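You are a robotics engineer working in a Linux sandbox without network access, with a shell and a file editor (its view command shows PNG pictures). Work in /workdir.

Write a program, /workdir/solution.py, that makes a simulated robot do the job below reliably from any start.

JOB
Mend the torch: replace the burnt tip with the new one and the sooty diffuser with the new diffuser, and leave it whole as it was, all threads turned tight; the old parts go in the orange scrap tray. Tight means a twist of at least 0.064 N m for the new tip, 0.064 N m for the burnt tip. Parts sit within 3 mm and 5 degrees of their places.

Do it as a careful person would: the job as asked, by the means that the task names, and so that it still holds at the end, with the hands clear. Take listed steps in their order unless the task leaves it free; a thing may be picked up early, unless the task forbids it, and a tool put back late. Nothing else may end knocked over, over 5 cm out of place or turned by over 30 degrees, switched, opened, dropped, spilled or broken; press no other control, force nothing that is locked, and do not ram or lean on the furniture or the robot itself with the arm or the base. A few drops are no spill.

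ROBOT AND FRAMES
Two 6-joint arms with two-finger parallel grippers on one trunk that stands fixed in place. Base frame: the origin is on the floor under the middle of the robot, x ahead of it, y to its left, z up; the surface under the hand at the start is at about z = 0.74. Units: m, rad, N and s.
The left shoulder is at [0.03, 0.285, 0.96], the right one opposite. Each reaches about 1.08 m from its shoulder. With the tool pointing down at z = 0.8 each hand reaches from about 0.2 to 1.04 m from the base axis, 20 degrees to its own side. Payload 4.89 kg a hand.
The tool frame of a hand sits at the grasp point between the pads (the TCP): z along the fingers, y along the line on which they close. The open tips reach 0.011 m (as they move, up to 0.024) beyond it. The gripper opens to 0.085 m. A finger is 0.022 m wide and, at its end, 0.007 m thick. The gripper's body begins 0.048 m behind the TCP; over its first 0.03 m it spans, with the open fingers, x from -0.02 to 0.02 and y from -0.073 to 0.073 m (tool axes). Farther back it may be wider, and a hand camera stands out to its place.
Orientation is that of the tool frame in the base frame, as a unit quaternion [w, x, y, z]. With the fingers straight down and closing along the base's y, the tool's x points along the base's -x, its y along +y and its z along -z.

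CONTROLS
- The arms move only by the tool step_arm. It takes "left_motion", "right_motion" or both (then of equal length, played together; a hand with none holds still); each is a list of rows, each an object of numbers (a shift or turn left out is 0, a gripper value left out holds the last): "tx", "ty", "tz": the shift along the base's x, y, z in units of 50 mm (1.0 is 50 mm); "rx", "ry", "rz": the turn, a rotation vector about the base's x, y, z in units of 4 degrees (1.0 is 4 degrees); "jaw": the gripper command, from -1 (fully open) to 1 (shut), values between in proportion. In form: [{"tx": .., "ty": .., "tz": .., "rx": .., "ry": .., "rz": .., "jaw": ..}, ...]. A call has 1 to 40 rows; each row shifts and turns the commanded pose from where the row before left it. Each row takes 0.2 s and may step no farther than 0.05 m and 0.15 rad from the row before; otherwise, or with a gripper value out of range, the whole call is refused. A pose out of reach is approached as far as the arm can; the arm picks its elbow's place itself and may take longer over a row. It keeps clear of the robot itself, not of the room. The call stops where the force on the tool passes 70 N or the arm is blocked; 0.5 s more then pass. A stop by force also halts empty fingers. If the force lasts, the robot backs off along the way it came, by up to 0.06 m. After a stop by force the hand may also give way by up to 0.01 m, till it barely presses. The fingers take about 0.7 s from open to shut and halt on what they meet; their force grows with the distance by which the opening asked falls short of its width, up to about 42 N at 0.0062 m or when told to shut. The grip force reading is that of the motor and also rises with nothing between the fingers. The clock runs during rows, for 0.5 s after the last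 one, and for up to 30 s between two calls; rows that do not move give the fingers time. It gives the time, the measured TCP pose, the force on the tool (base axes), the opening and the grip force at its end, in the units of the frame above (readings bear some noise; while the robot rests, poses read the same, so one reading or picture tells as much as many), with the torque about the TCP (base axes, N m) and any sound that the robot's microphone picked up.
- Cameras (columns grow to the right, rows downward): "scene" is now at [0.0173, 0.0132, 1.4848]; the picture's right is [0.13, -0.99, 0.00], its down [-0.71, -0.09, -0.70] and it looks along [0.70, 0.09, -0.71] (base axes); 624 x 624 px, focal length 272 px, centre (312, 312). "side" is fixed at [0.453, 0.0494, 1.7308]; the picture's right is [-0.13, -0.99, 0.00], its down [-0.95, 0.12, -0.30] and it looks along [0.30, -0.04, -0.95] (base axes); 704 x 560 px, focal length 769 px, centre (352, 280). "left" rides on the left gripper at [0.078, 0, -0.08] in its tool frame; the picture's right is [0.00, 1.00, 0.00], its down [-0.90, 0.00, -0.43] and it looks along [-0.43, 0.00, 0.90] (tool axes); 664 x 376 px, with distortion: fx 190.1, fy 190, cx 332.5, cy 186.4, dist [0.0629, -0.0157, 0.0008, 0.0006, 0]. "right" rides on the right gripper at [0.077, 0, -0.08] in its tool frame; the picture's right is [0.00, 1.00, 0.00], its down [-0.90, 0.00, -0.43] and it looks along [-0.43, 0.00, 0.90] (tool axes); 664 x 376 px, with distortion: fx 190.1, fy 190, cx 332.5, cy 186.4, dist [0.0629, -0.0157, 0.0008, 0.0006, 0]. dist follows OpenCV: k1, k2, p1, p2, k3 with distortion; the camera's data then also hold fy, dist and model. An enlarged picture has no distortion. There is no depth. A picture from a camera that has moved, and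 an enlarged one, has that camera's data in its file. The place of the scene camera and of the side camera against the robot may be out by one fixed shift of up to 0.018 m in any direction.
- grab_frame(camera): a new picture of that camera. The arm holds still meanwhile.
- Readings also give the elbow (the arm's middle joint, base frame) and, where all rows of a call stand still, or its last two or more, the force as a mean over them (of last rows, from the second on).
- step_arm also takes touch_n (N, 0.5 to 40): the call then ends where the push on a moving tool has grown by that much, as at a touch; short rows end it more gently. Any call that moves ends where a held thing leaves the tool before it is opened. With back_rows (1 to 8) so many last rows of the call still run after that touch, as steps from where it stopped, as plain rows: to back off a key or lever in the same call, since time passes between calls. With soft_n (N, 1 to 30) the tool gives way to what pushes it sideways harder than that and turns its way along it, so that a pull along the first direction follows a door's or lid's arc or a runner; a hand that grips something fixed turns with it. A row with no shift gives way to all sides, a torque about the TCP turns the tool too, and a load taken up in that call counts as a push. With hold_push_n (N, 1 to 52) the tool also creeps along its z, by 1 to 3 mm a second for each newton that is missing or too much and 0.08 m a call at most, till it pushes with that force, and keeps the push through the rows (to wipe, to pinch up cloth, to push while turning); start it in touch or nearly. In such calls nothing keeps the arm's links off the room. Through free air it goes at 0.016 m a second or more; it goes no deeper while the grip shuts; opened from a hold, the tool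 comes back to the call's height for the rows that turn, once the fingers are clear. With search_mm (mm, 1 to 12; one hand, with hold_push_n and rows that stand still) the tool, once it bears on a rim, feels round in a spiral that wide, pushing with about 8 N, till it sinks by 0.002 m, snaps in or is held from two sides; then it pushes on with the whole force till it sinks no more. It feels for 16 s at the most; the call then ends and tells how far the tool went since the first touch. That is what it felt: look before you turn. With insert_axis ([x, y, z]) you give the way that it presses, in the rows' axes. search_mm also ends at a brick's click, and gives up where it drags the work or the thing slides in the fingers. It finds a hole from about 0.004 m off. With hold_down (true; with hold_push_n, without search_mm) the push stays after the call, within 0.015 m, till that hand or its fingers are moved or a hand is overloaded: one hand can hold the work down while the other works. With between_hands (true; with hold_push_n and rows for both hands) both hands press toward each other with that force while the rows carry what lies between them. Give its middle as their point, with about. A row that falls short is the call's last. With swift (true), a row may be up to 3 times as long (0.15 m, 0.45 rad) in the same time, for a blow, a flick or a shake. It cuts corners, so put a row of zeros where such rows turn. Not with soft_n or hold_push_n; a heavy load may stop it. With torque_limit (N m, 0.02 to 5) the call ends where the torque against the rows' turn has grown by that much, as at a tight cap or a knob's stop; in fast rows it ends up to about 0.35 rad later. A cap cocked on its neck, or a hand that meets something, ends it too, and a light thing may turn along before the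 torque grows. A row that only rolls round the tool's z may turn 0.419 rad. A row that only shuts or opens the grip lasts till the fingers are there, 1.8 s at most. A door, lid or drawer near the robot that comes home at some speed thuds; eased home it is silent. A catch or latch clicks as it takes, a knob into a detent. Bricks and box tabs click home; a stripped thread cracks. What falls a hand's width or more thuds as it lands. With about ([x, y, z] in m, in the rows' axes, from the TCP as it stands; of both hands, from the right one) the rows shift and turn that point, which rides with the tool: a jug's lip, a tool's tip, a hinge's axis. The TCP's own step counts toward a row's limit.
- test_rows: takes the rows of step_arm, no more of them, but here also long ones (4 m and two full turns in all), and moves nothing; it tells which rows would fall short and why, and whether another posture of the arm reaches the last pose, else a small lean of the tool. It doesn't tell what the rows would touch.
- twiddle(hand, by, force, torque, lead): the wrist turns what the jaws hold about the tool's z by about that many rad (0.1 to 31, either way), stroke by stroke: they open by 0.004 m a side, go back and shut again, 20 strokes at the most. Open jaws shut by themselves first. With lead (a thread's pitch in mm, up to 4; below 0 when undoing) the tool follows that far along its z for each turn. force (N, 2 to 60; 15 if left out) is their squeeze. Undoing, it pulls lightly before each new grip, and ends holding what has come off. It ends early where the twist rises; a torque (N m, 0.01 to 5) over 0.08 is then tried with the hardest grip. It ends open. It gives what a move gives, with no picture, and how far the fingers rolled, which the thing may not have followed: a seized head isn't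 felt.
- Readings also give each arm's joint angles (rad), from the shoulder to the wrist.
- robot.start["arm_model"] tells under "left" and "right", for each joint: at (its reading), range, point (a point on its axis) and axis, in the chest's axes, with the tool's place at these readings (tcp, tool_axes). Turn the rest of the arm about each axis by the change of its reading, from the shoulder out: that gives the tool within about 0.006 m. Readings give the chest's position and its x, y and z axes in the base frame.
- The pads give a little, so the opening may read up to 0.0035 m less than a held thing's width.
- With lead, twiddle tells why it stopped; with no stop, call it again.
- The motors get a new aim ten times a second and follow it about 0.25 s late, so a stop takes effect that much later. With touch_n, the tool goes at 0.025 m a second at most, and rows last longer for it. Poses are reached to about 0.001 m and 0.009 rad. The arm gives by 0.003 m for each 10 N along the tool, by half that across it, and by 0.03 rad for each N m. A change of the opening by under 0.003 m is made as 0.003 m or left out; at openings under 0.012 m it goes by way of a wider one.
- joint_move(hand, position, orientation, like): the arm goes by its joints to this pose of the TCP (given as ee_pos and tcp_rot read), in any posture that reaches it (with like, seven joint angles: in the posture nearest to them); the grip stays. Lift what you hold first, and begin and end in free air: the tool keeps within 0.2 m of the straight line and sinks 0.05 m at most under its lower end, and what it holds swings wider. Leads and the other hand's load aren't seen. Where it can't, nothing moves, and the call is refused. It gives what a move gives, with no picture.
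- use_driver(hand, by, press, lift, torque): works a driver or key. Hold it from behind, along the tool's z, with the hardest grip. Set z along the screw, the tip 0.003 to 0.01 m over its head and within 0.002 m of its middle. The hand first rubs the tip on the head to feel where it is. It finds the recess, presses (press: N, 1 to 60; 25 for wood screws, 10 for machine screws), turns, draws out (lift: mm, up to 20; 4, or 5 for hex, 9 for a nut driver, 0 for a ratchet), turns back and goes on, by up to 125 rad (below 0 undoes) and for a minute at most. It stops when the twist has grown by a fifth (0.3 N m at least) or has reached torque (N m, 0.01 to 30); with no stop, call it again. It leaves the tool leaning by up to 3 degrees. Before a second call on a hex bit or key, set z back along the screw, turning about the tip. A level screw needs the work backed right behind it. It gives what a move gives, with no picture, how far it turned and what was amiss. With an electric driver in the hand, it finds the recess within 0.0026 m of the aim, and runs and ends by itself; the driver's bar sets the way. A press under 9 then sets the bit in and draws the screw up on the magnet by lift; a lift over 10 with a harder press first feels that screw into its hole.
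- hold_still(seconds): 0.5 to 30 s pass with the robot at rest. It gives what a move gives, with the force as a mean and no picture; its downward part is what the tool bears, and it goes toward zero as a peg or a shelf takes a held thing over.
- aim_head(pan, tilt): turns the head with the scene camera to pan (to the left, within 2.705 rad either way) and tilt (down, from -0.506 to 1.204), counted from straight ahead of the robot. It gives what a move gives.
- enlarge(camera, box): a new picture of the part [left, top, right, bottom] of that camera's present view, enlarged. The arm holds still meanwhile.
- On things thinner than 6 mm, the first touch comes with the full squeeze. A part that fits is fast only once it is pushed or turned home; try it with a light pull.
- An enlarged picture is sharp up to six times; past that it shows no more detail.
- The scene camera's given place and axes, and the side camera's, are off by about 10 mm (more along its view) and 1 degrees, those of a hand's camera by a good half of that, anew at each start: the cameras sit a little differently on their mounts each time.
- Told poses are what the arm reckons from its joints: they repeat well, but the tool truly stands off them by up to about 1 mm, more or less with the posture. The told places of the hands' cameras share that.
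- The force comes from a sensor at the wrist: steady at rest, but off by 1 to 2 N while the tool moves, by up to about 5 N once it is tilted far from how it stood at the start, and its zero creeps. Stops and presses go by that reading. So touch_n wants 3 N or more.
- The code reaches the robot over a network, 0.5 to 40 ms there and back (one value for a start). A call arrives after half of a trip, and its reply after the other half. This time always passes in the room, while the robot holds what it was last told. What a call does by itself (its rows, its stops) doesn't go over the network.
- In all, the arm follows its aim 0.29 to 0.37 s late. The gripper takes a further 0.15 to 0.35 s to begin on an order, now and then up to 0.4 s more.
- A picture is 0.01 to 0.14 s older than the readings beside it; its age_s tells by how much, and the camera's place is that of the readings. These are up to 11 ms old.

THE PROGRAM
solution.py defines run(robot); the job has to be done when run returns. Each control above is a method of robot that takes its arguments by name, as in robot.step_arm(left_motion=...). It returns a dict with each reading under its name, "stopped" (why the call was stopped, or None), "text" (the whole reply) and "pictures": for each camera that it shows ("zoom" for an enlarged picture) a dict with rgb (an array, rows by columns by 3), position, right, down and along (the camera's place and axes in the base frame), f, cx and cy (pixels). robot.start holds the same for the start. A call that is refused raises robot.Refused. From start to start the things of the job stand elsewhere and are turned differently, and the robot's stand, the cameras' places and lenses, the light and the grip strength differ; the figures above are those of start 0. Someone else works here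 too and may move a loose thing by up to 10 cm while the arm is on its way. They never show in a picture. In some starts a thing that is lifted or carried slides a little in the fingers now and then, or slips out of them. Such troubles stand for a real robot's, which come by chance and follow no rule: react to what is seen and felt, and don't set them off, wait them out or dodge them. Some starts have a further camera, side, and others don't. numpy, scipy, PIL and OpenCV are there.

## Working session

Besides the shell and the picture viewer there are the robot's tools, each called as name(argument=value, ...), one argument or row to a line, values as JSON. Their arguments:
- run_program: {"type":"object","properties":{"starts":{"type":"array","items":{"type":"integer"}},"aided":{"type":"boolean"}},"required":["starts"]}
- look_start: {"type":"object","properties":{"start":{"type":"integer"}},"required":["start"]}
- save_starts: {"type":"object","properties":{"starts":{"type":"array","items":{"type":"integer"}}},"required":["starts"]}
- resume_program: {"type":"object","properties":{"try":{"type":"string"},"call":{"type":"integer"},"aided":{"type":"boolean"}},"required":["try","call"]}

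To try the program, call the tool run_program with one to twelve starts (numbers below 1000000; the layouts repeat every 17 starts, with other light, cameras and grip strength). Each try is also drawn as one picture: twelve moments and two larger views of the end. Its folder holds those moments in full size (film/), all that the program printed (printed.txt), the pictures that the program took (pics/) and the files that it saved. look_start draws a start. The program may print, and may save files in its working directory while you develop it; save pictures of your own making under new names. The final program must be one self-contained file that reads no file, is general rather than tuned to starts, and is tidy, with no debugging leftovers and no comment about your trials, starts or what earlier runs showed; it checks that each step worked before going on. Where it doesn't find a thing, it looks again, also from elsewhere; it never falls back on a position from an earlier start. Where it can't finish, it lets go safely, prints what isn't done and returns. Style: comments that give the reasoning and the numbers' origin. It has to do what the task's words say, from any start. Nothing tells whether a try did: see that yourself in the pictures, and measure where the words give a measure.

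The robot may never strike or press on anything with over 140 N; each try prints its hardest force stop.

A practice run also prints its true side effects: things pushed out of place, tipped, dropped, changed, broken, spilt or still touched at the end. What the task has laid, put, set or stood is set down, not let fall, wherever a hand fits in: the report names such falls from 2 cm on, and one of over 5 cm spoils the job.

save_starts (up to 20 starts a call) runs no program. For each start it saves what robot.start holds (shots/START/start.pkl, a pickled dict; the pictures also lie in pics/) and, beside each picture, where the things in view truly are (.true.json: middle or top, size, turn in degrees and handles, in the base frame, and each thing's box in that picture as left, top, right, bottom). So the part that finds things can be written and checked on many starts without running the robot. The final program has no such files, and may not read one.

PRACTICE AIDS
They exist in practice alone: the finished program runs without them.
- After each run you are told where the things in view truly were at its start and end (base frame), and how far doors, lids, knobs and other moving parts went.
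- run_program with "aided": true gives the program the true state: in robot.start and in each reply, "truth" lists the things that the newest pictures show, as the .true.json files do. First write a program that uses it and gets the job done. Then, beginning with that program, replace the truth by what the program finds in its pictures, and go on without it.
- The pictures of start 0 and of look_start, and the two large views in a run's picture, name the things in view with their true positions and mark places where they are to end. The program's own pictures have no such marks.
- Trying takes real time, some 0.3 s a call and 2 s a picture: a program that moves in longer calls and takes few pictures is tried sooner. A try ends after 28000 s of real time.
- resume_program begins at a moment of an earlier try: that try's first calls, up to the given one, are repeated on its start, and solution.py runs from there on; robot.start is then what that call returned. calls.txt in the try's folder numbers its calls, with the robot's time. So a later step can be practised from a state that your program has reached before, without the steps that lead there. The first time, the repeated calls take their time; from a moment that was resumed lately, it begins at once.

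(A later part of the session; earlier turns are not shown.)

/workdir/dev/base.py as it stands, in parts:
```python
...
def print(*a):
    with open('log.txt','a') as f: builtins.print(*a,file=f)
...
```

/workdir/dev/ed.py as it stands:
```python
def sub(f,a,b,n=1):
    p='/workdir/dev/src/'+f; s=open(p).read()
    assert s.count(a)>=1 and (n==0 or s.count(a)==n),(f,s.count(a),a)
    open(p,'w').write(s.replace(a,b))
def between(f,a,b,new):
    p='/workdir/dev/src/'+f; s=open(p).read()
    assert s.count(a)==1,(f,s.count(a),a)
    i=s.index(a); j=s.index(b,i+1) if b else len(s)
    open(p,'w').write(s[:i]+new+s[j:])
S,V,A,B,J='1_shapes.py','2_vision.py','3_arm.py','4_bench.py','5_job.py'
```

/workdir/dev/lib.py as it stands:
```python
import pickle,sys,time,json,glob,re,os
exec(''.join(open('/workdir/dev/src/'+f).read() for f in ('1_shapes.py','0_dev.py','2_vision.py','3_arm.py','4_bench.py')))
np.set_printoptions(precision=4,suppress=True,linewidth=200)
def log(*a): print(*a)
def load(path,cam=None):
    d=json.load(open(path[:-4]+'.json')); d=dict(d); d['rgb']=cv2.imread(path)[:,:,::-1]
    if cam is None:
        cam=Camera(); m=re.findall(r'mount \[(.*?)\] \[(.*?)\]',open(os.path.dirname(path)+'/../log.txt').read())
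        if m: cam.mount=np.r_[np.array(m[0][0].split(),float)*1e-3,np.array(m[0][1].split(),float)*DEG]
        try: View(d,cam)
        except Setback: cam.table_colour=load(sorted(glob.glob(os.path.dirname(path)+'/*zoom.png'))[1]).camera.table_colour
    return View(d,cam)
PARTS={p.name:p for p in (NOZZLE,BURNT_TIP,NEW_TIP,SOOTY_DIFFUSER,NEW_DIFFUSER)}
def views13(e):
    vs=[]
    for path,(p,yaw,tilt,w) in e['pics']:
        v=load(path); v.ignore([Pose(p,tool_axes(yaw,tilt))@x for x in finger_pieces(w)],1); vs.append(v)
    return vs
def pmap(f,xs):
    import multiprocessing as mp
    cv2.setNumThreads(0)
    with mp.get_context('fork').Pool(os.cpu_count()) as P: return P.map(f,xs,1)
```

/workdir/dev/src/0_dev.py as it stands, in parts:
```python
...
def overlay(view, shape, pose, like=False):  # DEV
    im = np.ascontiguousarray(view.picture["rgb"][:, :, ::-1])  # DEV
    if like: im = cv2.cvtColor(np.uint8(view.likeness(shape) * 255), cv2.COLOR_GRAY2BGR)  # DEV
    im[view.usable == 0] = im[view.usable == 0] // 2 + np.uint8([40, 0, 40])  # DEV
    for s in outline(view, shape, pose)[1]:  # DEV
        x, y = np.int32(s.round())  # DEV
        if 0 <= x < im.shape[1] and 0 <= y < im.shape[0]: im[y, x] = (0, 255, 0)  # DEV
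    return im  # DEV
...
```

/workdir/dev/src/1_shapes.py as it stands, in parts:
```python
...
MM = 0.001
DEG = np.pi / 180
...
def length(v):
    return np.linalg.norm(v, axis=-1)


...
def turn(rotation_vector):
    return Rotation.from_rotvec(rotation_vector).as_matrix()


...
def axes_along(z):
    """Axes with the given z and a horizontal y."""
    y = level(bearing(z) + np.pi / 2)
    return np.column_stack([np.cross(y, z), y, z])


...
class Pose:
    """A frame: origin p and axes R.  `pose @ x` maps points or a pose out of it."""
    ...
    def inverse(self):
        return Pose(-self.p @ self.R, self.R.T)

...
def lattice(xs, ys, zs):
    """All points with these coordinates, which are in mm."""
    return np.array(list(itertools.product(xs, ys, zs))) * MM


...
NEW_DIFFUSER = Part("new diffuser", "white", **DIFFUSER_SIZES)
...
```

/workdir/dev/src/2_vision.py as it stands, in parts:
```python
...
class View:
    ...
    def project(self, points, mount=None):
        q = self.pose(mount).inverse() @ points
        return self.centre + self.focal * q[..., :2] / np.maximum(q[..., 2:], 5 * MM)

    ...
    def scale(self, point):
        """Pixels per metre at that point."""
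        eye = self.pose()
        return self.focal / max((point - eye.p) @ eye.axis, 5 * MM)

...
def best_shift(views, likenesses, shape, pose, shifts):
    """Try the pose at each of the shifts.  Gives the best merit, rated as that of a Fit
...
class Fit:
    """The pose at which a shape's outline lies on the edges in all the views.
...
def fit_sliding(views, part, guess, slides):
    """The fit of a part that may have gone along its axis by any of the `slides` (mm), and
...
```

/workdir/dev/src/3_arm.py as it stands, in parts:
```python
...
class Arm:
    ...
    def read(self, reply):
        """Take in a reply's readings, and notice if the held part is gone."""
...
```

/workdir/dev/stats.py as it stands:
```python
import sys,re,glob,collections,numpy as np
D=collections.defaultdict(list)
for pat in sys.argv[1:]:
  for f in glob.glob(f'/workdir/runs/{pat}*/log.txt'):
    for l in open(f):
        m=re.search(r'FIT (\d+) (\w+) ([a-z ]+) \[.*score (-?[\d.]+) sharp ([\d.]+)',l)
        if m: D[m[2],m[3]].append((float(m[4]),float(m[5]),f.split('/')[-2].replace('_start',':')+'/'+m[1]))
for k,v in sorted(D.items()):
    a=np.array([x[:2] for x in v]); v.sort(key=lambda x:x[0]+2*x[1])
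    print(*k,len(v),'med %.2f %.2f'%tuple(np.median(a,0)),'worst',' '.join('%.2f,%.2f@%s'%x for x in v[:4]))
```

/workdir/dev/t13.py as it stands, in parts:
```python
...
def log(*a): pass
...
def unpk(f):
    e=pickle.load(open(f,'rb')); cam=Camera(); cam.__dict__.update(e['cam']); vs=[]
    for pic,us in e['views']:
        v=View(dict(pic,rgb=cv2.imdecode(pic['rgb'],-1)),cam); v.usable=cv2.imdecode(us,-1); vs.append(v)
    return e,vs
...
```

View /workdir/runs/018_start204/film.png

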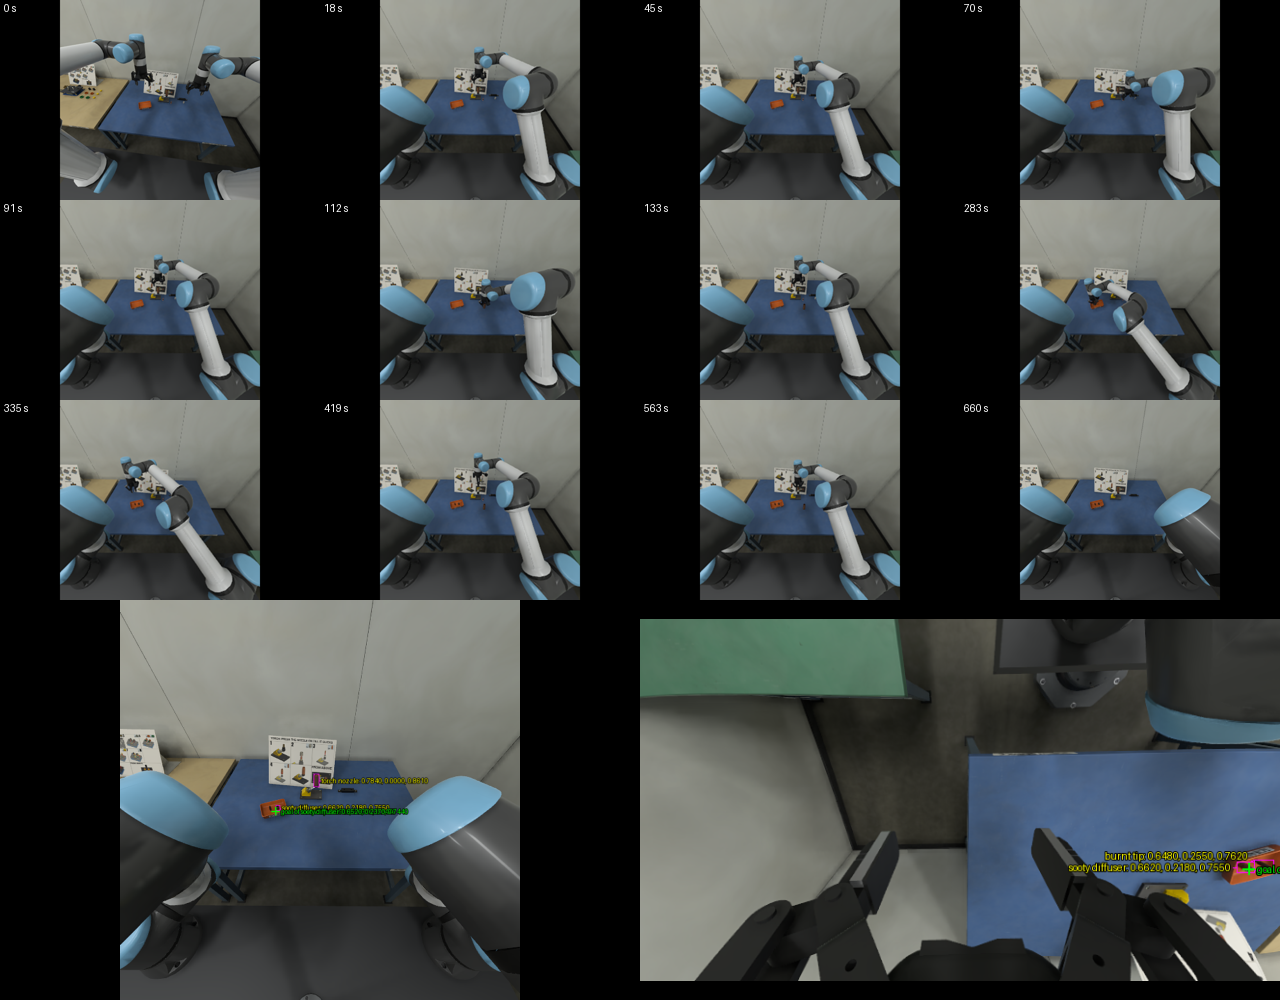

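```bash
cd /workdir/dev; python3 stats.py 018; grep -h "PROOF\|PRESSED\|SEARCHED\|HOME?\|INSERT" ../runs/018*/log.txt | sed -E 's/([0-9]\.[0-9]{2})[0-9]+/\1/g; s/ +/ /g' | cut -d']' -f2- | sort | cut -c1-160
```

```text
cal nozzle 12 med 0.82 0.84 worst 0.78,0.80@018:203/1 0.78,0.82@018:207/1 0.84,0.80@018:208/1 0.78,0.84@018:209/1
cal2 nozzle 12 med 0.82 0.84 worst 0.78,0.81@018:203/2 0.78,0.82@018:207/2 0.84,0.79@018:208/2 0.79,0.84@018:201/2
hover new diffuser 15 med 0.87 0.96 worst 0.00,0.00@018:205/17 0.00,0.00@018:204/17 0.76,0.95@018:200/17 0.84,0.95@018:207/21
hover new tip 13 med 0.93 0.97 worst 0.94,0.92@018:203/22 0.91,0.94@018:203/25 0.92,0.95@018:200/22 0.94,0.96@018:202/22
hover nozzle 12 med 0.82 0.93 worst 0.82,0.90@018:202/27 0.81,0.91@018:203/30 0.81,0.91@018:204/31 0.80,0.93@018:208/27
inhand new diffuser 13 med 0.41 0.75 worst 0.36,0.38@018:207/18 0.34,0.41@018:207/22 0.41,0.68@018:206/18 0.34,0.75@018:200/18
inhand new tip 12 med 0.91 0.65 worst 0.83,0.58@018:207/27 0.84,0.62@018:203/26 0.92,0.58@018:205/27 0.92,0.59@018:206/23
inhand nozzle 12 med 0.87 0.85 worst 0.87,0.78@018:206/28 0.84,0.80@018:211/28 0.87,0.80@018:205/32 0.87,0.82@018:208/28
locate1 burnt tip 12 med 0.90 0.97 worst 0.66,0.94@018:200/10 0.86,0.97@018:203/10 0.85,0.98@018:206/10 0.86,0.98@018:204/10
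locate1 new diffuser 30 med 0.93 0.97 worst -0.01,0.04@018:205/18 0.00,0.18@018:204/18 0.15,0.31@018:210/6 0.39,0.96@018:203/15
locate1 new tip 25 med 0.94 0.93 worst 0.90,0.82@018:203/20 0.93,0.86@018:203/4 0.93,0.90@018:202/4 0.93,0.92@018:202/20
locate1 nozzle 12 med 0.93 0.93 worst 0.93,0.91@018:202/25 0.93,0.92@018:205/29 0.93,0.92@018:200/25 0.93,0.92@018:201/25
locate1 sooty diffuser 12 med 0.70 0.88 worst 0.56,0.87@018:205/13 0.57,0.89@018:201/13 0.67,0.85@018:208/13 0.70,0.84@018:207/13
locate2 burnt tip 12 med 0.89 0.89 worst 0.66,0.83@018:200/11 0.87,0.83@018:206/11 0.88,0.83@018:203/11 0.90,0.84@018:205/11
locate2 new diffuser 27 med 0.83 0.94 worst 0.57,0.92@018:203/16 0.64,0.90@018:206/16 0.72,0.89@018:211/7 0.81,0.90@018:206/7
locate2 new tip 25 med 0.92 0.86 worst 0.92,0.75@018:203/5 0.93,0.84@018:203/21 0.92,0.85@018:205/25 0.92,0.85@018:200/21
locate2 nozzle 12 med 0.91 0.90 worst 0.91,0.84@018:210/27 0.91,0.86@018:205/30 0.91,0.86@018:200/26 0.91,0.87@018:203/29
locate2 sooty diffuser 12 med 0.71 0.81 worst 0.58,0.66@018:208/14 0.54,0.79@018:205/14 0.68,0.77@018:210/15 0.70,0.79@018:206/14
ontorch burnt tip 12 med 0.70 0.84 worst 0.68,0.81@018:204/9 0.71,0.81@018:200/9 0.68,0.83@018:209/9 0.70,0.83@018:210/10
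ontorch new diffuser 12 med 0.91 0.77 worst 0.92,0.67@018:208/19 0.89,0.70@018:206/19 0.86,0.75@018:204/23 0.88,0.75@018:200/19
ontorch new tip 12 med 0.91 0.76 worst 0.92,0.70@018:202/24 0.91,0.71@018:200/24 0.91,0.72@018:206/24 0.92,0.74@018:211/24
ontorch nozzle 24 med 0.80 0.86 worst 0.76,0.81@018:205/8 0.76,0.82@018:205/33 0.80,0.81@018:200/8 0.80,0.84@018:200/29
ontorch sooty diffuser 12 med 0.56 0.67 worst 0.51,0.63@018:204/12 0.50,0.65@018:201/12 0.49,0.66@018:203/12 0.53,0.65@018:211/12
plate plate 12 med 0.86 0.68 worst 0.84,0.62@018:202/3 0.86,0.63@018:210/3 0.83,0.66@018:208/3 0.86,0.65@018:200/3
 HOME? new diffuser [ -17.43 -212.29 -101. ] [0. 0. 1.]
 HOME? new diffuser [ -27.25 -213.59 -101. ] [0. 0. 1.]
 HOME? new diffuser [ -39.93 -305.09 -101. ] [0. 0. 1.]
 HOME? new diffuser [ -52.91 -46.50 -101. ] [0. 0. 1.]
 HOME? new diffuser [ -69.98 -158.27 -101. ] [0. 0. 1.]
 HOME? new diffuser [ -85.52 -133.33 -101. ] [0. 0. 1.]
 HOME? new diffuser [ -88.12 -136.71 -101. ] [0. 0. 1.]
 HOME? new diffuser [ 0.08 0.07 -0.63] [-0.00 -0.00 1. ]
 HOME? new diffuser [ 0.18 -0.21 -1.19] [-0.00 -0.00 1. ]
 HOME? new diffuser [ 0.19 -0.16 -0.13] [-0.00 -0.00 1. ]
 HOME? new diffuser [ 0.19 -0.26 0.01] [-0.00 -0.00 1. ]
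 HOME? new diffuser [ 0.31 0.23 -0.67] [-0.00 -0.00 1. ]
 HOME? new diffuser [ 23.35 -86.40 -101. ] [0. 0. 1.]
 HOME? new diffuser [-0.06 -0.03 0.28] [-0.00 -0.00 1. ]
 HOME? new diffuser [-0.14 -0.31 -0.03] [-0.00 -0.00 1. ]
 HOME? new diffuser [-0.17 0.07 -0.21] [-0.00 -0.00 1. ]
 HOME? new diffuser [-0.18 0.26 -0.42] [-0.00 -0.00 1. ]
 HOME? new diffuser [-0.37 0.31 -0.55] [-0.00 -0.00 1. ]
 HOME? new diffuser [-0.40 -0.22 0.18] [-0.00 -0.00 1. ]
 HOME? new diffuser [-0.40 0.19 -0.46] [-0.00 0.00 1. ]
 HOME? new diffuser [-108.97 -226.52 -101. ] [0. 0. 1.]
 HOME? new diffuser [-117.66 -12.34 -101. ] [0. 0. 1.]
 HOME? new diffuser [-121.61 19.49 -101. ] [0. 0. 1.]
 HOME? new diffuser [-126.47 -169.53 -101. ] [0. 0. 1.]
 HOME? new diffuser [-147.64 -158.18 -101. ] [0. 0. 1.]
 HOME? new diffuser [-155.89 -7.44 -101. ] [0. 0. 1.]
 HOME? new tip [ -12.13 -116.65 -116. ] [0. 0. 1.]
 HOME? new tip [ -37.04 -277.26 -116. ] [0. 0. 1.]
 HOME? new tip [ -37.60 -196.55 -116. ] [0. 0. 1.]
 HOME? new tip [ -45.86 -100.29 -116. ] [0. 0. 1.]
 HOME? new tip [ -50.58 -59.54 -116. ] [0. 0. 1.]
 HOME? new tip [ 0.07 -0.06 -0.58] [0.00 0.00 1. ]
 HOME? new tip [ 0.07 0.13 -0.23] [0.00 0.00 1. ]
 HOME? new tip [ 0.10 -0.02 -0.88] [0.00 0.00 1. ]
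 HOME? new tip [ 0.11 0.16 -0.10] [0.00 0.00 1. ]
 HOME? new tip [ 0.13 0.22 -0.72] [0.00 0.00 1. ]
 HOME? new tip [ 114.79 -136.23 -116. ] [0. 0. 1.]
 HOME? new tip [ 138.91 -268.23 -116. ] [0. 0. 1.]
 HOME? new tip [ 142.47 -199.96 -116. ] [0. 0. 1.]
 HOME? new tip [ 37.95 15.31 -106. ] [0. 0. 1.]
 HOME? new tip [ 90.48 -160.82 -116. ] [0. 0. 1.]
 HOME? new tip [-0.01 0.08 0.23] [0.00 0.00 1. ]
 HOME? new tip [-0.03 -0.07 0.45 ] [ 0.00 -0. 1. ]
 HOME? new tip [-0.03 0.03 -0.09] [0.00 0.00 1. ]
 HOME? new tip [-0.09 0.01 -0.34 ] [-0.00 0.00 1. ]
 HOME? new tip [-0.11 -0.07 -0.26] [-0.00 -0.00 1. ]
 HOME? new tip [-0.13 0.04 0.04 ] [ 0.00 -0.00 1. ]
 HOME? new tip [-0.15 0.08 0.03] [-0.00 0. 1. ]
 HOME? new tip [-108.51 -55.26 -116. ] [0. 0. 1.]
 HOME? new tip [-185.85 -141.62 -116. ] [0. 0. 1.]
 HOME? nozzle [ 0.02 -0.04 0.24] [-0.00 -0.00 1. ]
 HOME? nozzle [ 0.04 0.10 -0.31] [0.00 0.00 1. ]
 HOME? nozzle [ 0.06 -0.04 0.29] [ 0.00 -0.00 1. ]
 HOME? nozzle [ 0.08 0.06 -0.14] [-0.00 -0.00 1. ]
 HOME? nozzle [ 0.11 -0.00 -0.05] [ 0.00 -0.00 1. ]
 HOME? nozzle [ 0.18 0.22 -0.03] [0.00 0.00 1. ]
 HOME? nozzle [ 0.21 0.04 -0.29 ] [ 0.00 -0.00 1. ]
 HOME? nozzle [ 0.52 0.14 -0.00] [0.00 0.00 1. ]
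 HOME? nozzle [ 0.54 0.05 -0.38] [ 0.00 -0.00 1. ]
 HOME? nozzle [-0.04 0.22 -0.24] [-0.00 0.00 1. ]
 HOME? nozzle [-0.05 0.06 0.07] [ 0.00 -0.00 1. ]
 HOME? nozzle [-0.07 0.10 0.16] [-0.00 -0.00 1. ]
 HOME? nozzle [-177.09 -68.59 -85. ] [0. 0. 1.]
 HOME? nozzle [-177.46 -67.14 -85. ] [0. 0. 1.]
 HOME? nozzle [-178.09 -64.85 -85. ] [0. 0. 1.]
 HOME? nozzle [-178.27 -91.38 -85. ] [0. 0. 1.]
 HOME? nozzle [-179.17 -65.75 -85. ] [0. 0. 1.]
 HOME? nozzle [-180.53 -58.05 -85. ] [0. 0. 1.]
 HOME? nozzle [-180.93 -58.24 -85. ] [0. 0. 1.]
 HOME? nozzle [-181.30 -58.63 -85. ] [0. 0. 1.]
 HOME? nozzle [-181.79 -54.93 -85. ] [0. 0. 1.]
 HOME? nozzle [-182.66 -47.34 -85. ] [0. 0. 1.]
 HOME? nozzle [-184.47 -44.10 -85. ] [0. 0. 1.]
 HOME? nozzle [-185.77 -35.19 -85. ] [0. 0. 1.]
 INSERT new diffuser raised -0.02 [ 0.10 -0.14]
 INSERT new diffuser raised -0.15 [0.23 0.44]
 INSERT new diffuser raised -0.24 [-0.12 0.08]
 INSERT new diffuser raised -0.45 [-0.00 0.10]
 INSERT new diffuser raised -0.60 [-0.18 0.29]
 INSERT new diffuser raised -0.62 [ 0.56 -0.27]
 INSERT new diffuser raised -0.70 [0.01 0.01]
 INSERT new diffuser raised -0.91 [ 0.28 -0.26]
 INSERT new diffuser raised -1.07 [ 0.25 -0.14]
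 INSERT new diffuser raised 0.30 [-0.01 0.67]
 INSERT new diffuser raised 12.09 [ 0.40 -0.47]
 INSERT new diffuser raised 12.13 [-0.06 0.30]
 INSERT new tip raised 3.96 [0.46 0.23]
 INSERT new tip raised 4.02 [0.38 0.11]
 INSERT new tip raised 4.20 [0.57 0.22]
 INSERT new tip raised 4.21 [ 0.54 -0.20]
 INSERT new tip raised 4.58 [ 0.12 -0.53 ]
 INSERT new tip raised 4.61 [-0.33 -0.16 ]
 INSERT new tip raised 4.71 [ 0.66 -0.12]
 INSERT new tip raised 4.84 [ 0.14 -0.23]
 INSERT new tip raised 4.84 [0.41 0.52]
 INSERT new tip raised 4.85 [-0.04 0.02]
 INSERT new tip raised 5.39 [-0.37 0.06 ]
 INSERT new tip raised 5.53 [0.02 0.24]
 INSERT nozzle raised 10.07 [-0.14 0.35]
 INSERT nozzle raised 10.13 [ 0.33 -0.32]
 INSERT nozzle raised 10.34 [ 0.27 -0.03]
 INSERT nozzle raised 10.41 [-0.14 -0.10]
 INSERT nozzle raised 10.46 [0.24 0.17]
 INSERT nozzle raised 10.55 [ 0.45 -0.42]
 INSERT nozzle raised 10.55 [-0.09 0.10]
 INSERT nozzle raised 10.57 [ 0.18 -0.14]
 INSERT nozzle raised 10.62 [-0.07 -0.06]
 INSERT nozzle raised 10.95 [-0.07 0.25]
 INSERT nozzle raised 12.70 [ 0.01 -0.30]
 INSERT nozzle raised 9.84 [ 0.48 -0.20]
 PRESSED -0.03 popsnap
 PRESSED -0.04 popsnap
 PRESSED -0.04 popsnap
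 PRESSED -0.04 popsnap
 PRESSED -0.07 popsnap
 PRESSED -0.19 popsnap
 PRESSED -0.22 popsnap
 PRESSED -0.52 popsnap
 PRESSED -0.65 popsnap
 PRESSED -0.85 popsnap
 PRESSED -3.67 popsnap
 PRESSED 0.30 popsnap
 PROOF -0.00 [0.11 0.12 0.11 0.14 0.19 0.16 0.13 0.12 0.16 0.18 0.12 0.14] pop
 PROOF -0.01 [0.11 0.05 0.15 0.15 0.19 0.09 0.12 0.12 0.17 0.17 0.11 0.14] pop
 PROOF -0.01 [0.11 0.09 0.13 0.15 0.19 0.16 0.11 0.17 0.19 0.15 0.14 0.12] pop
 PROOF -0.02 [0.1 0.09 0.1 0.12 0.18 0.2 0.15 0.13 0.17 0.2 0.15 0.11] pop
 PROOF 0.0 [0.03 0.06 0.13 0.17 0.16 0.1 0.12 0.16 0.18 0.12 0.03 0.14] pop
 PROOF 0.0 [0.1 0.03 0.18 0.1 0.06 0.14 0.18 0.13 0.05 0.12 0.18 0.15] pop
 PROOF 0.0 [0.11 0.09 0.12 0.15 0.19 0.1 0.11 0.16 0.16 0.16 0.09 0.08] pop
 PROOF 0.00 [0.08 0.08 0.15 0.15 0.17 0.12 0.12 0.11 0.19 0.13 0.11 0.09] pop
 PROOF 0.01 [0.11 0.11 0.07 0.18 0.16 0.14 0.16 0.18 0.16 0.13 0.15 0.2 ] pop
 PROOF 0.02 [0.08 0.2 0.16 0.12 0.14 0.18 0.18 0.15 0.14 0.14 0.18 0.16] pop
 PROOF 0.02 [0.11 0.11 0.13 0.18 0.13 0.07 0.13 0.18 0.16 0.09 0.14 0.13] pop
 PROOF 0.03 [0.03 0.07 0.14 0.08 0.12 0.14 0.14 0.08 0.13 0.15 0.17 0.13] pop
 SEARCHED new diffuser raised -0.76 [-0.13 -0.34]
 SEARCHED new diffuser raised -0.80 [-0.08 0.08]
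```

```bash
cd /workdir/dev; grep -B2 "INHAND new diff" ../runs/018_start207/log.txt ../runs/018_start200/log.txt | sed -E 's/ +/ /g'| cut -c1-260; cat > t19.py <<'E'
exec(open('/workdir/dev/t13.py').read().split("if __name__")[0])
ims=[]
for f in ('018_start207/fit18','018_start207/fit22','017_start120/fit220','018_start200/fit18','018_start206/fit18'):
    e,vs=unpk('/workdir/runs/%s_inhand.pkl'%f); v=vs[0]
    c=v.project(e['p']); h=int(.022*v.scale(e['p']))
    def crop(im): return cv2.resize(cv2.getRectSubPix(np.ascontiguousarray(im),(2*h,2*h),tuple(c)),(380,380),interpolation=cv2.INTER_NEAREST)
    pose=Pose(e['p'],axes_along(e['axis']))
    ims.append(np.vstack([crop(overlay(v,NEW_DIFFUSER,pose)),crop(overlay(v,NEW_DIFFUSER,Pose(*e['guess']),True))]))
cv2.imwrite('/tmp/b.png',np.hstack(ims))
E
python3 t19.py
```

```text
../runs/018_start207/log.txt-[ 376.1 #123] straight 0.36 0.38 askew 0.45 0.63 [ 1.4761 -1.0635 -4.4286] [ 0.0235 -0.0043 0.9997]
../runs/018_start207/log.txt-[ 376.1 #123] FIT 18 inhand new diffuser [ 0.7841 -0.0496 0.9007] axis [-0.001 -0.005 1. ] score 0.36 sharp 0.38 moved [-0. 0.5 0.5] [ 0. -0. 0.]
../runs/018_start207/log.txt:[ 376.1 #123] INHAND new diffuser exp [ 0.4508 -0. 19.5009] [ 0.002 0. -1. ] seen [ 0.4532 0.5449 20.0103] [ 0.0021 -0.0001 -1. ] foot diff [0.001 0.5464 0.5094]
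--
../runs/018_start207/log.txt-[ 417.3 #145] straight 0.34 0.41 askew 0.36 0.45 [0.3267 0.4946 4.7691] [-0.2784 -0.0194 0.9603]
../runs/018_start207/log.txt-[ 417.3 #145] FIT 22 inhand new diffuser [ 0.7845 -0.05 0.9014] axis [0.005 0.001 1. ] score 0.34 sharp 0.41 moved [-0. 0.4 1.3] [ 0. -0. 0.]
../runs/018_start207/log.txt:[ 417.3 #145] INHAND new diffuser exp [ 0.4475 -0. 19.2988] [-0.0056 -0.003 -1. ] seen [ 0.4509 0.4457 19.0159] [-0.0055 -0.0003 -1. ] foot diff [ 0.0031 0.416 -0.2828]
--
../runs/018_start200/log.txt-[ 383.4 #125] straight 0.34 0.75 askew 0.34 0.75 [ 0.3117 0.2342 -0.7504] [ 0.0009 -0.0123 0.9999]
../runs/018_start200/log.txt-[ 383.4 #125] FIT 18 inhand new diffuser [ 0.7816 -0.0002 0.8999] axis [ 0. -0.004 1. ] score 0.34 sharp 0.75 moved [0. 0.2 0.6] [ 0. -0. 0.]
../runs/018_start200/log.txt:[ 383.4 #125] INHAND new diffuser exp [ 0.034 0. 18.9005] [ 0.0039 0.0009 -1. ] seen [ 0.0101 0.2465 19.3276] [ 0.0044 -0.0009 -1. ] foot diff [-0.0297 0.2656 0.4271]
```

View /tmp/b.png

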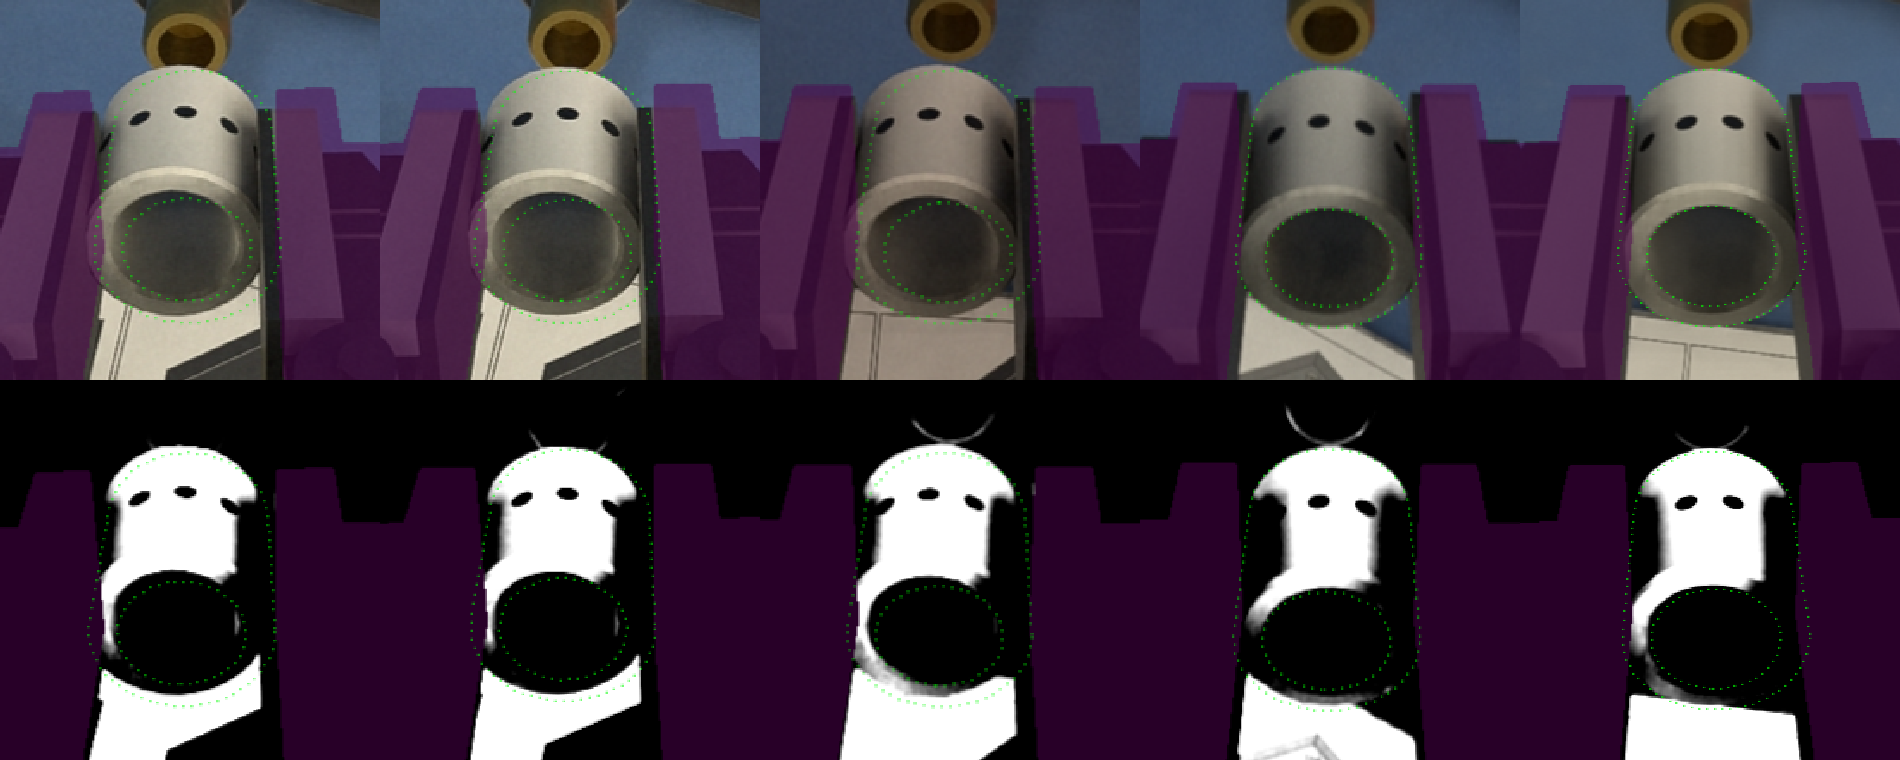

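```bash
cd /workdir/dev; cat > e.py <<'E'
from ed import *
between(V,"    def fit(lean, shift, doubt):",'    log("   straight','''    def fit(lean, doubt, shift, sides):
        start = guess @ Pose((0, 0, 0), turn([0, lean * DEG, 0]))
        shifts = lattice(np.arange(-int(shift), shift + 0.5), sides, slides) @ start.R.T
        start = best_shift(views, likenesses, part, start, shifts)[1]
        return Fit(views, part, start, np.array([shift, 1.5, 3]) * MM, (doubt * DEG, doubt * DEG, 0), reach=0)

    # The pads' edges beside a held part can catch a fit, so each side gets its own.
    sides = np.arange(-2, 2.1, 0.5)
    straight = max((fit(0, 0.3, 0.2, third) for third in np.split(sides, 3)), key=Fit.merit)
    askew = max((fit(lean, 5, 2, sides) for lean in (-16, -8, 8, 16)), key=Fit.merit)
''')
E
python3 e.py; cat > t20.py <<'E'
exec(open('/workdir/dev/t13.py').read().split("def one")[0])
def one(f):
    e,vs=unpk(f); part=PARTS[e['part']]; g=Pose(*e['guess'])
    fit=fit_sliding(vs,part,g,range(-16,5))
    d=lambda p:((p-e['truth']['centre'])@g.R*1e3).round(1) if e['truth'] else ''
    return f[14:],e['part'],e['score'],e['sharp'],fit.score,fit.sharp,((g.inverse()@e['p'])*1e3).round(1),((g.inverse()@fit.pose.p)*1e3).round(1),d(e['p']),d(fit.pose.p),round(np.arccos(min(1,fit.pose.axis@g.axis))/DEG,1)
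F=sorted(glob.glob('/workdir/runs/01[4-9]*/fit*_inhand.pkl'))
R=pmap(one,F)
for r in R:
    if r[4]+2*r[5]<1.7 or length(r[6]-r[7])>.5 or r[-1]>1: print(*r[:2],'%.2f %.2f -> %.2f %.2f'%r[2:6],*r[6:])
print(len(R))
E
time python3 t20.py
```

```text
014_start119/fit33_inhand.pkl new diffuser 0.12 0.72 -> 0.12 0.72 [ 0.  -0.1  0.4] [ 0.  -0.1  0.4] [-1.7 -0.5 -0.1] [-1.7 -0.5 -0.1] 0.1
014_start119/fit37_inhand.pkl new diffuser 0.14 0.76 -> 0.14 0.76 [ 0.  -0.4 -0.6] [ 0.  -0.4 -0.6] [-1.  -0.4 -1.3] [-1.  -0.4 -1.3] 0.1
014_start120/fit43_inhand.pkl new diffuser 0.32 0.56 -> 0.39 0.83 [0.1 0.1 0.4] [ 0.  -0.8 -0.8] [-0.8 -0.3 -0.6] [-0.9 -1.2 -1.8] 0.1
014_start120/fit47_inhand.pkl new diffuser 0.33 0.41 -> 0.33 0.41 [-0.   0.6  0.5] [-0.   0.6  0.5] [-0.6  0.   0.1] [-0.6  0.   0.1] 0.0
016_start120/fit52_inhand.pkl new diffuser 0.31 0.42 -> 0.31 0.42 [ 0.   1.1 -0.4] [ 0.   1.1 -0.4] [ 0.   1.2 -0.7] [ 0.   1.2 -0.7] 0.0
016_start129/fit23_inhand.pkl new diffuser 0.30 0.68 -> 0.30 0.68 [ 0.1  0.5 -0.4] [ 0.1  0.5 -0.4] [-1.2  0.7  0.1] [-1.2  0.7  0.1] 0.1
017_start120/fit220_inhand.pkl new diffuser 0.34 0.38 -> 0.41 0.84 [ 0.   0.9 -0.6] [-0.  -0.9 -1.4] [ 0.1  0.8 -1.2] [ 0. -1. -2.] 0.0
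017_start120/fit229_inhand.pkl new diffuser 0.36 0.39 -> 0.39 0.47 [-0.   0.6  0.6] [ 0.  -0.1  0.3] [-1.   0.1 -0.1] [-1.  -0.7 -0.4] 0.0
017_start120/fit233_inhand.pkl new diffuser 0.35 0.41 -> 0.36 0.44 [-0.   0.1  1.1] [ 0.  -0.3  0.9] [-1.1  0.  -0.3] [-1.1 -0.3 -0.5] 0.0
018_start207/fit18_inhand.pkl new diffuser 0.36 0.38 -> 0.38 0.82 [-0.   0.5 -0.5] [-0.  -1.  -1.8]   0.0
018_start207/fit22_inhand.pkl new diffuser 0.34 0.41 -> 0.37 0.82 [-0.   0.4  0.3] [ 0.1 -1.  -1. ]   0.0
115
real	0m12.207s
user	0m22.701s
sys	0m1.070s
```

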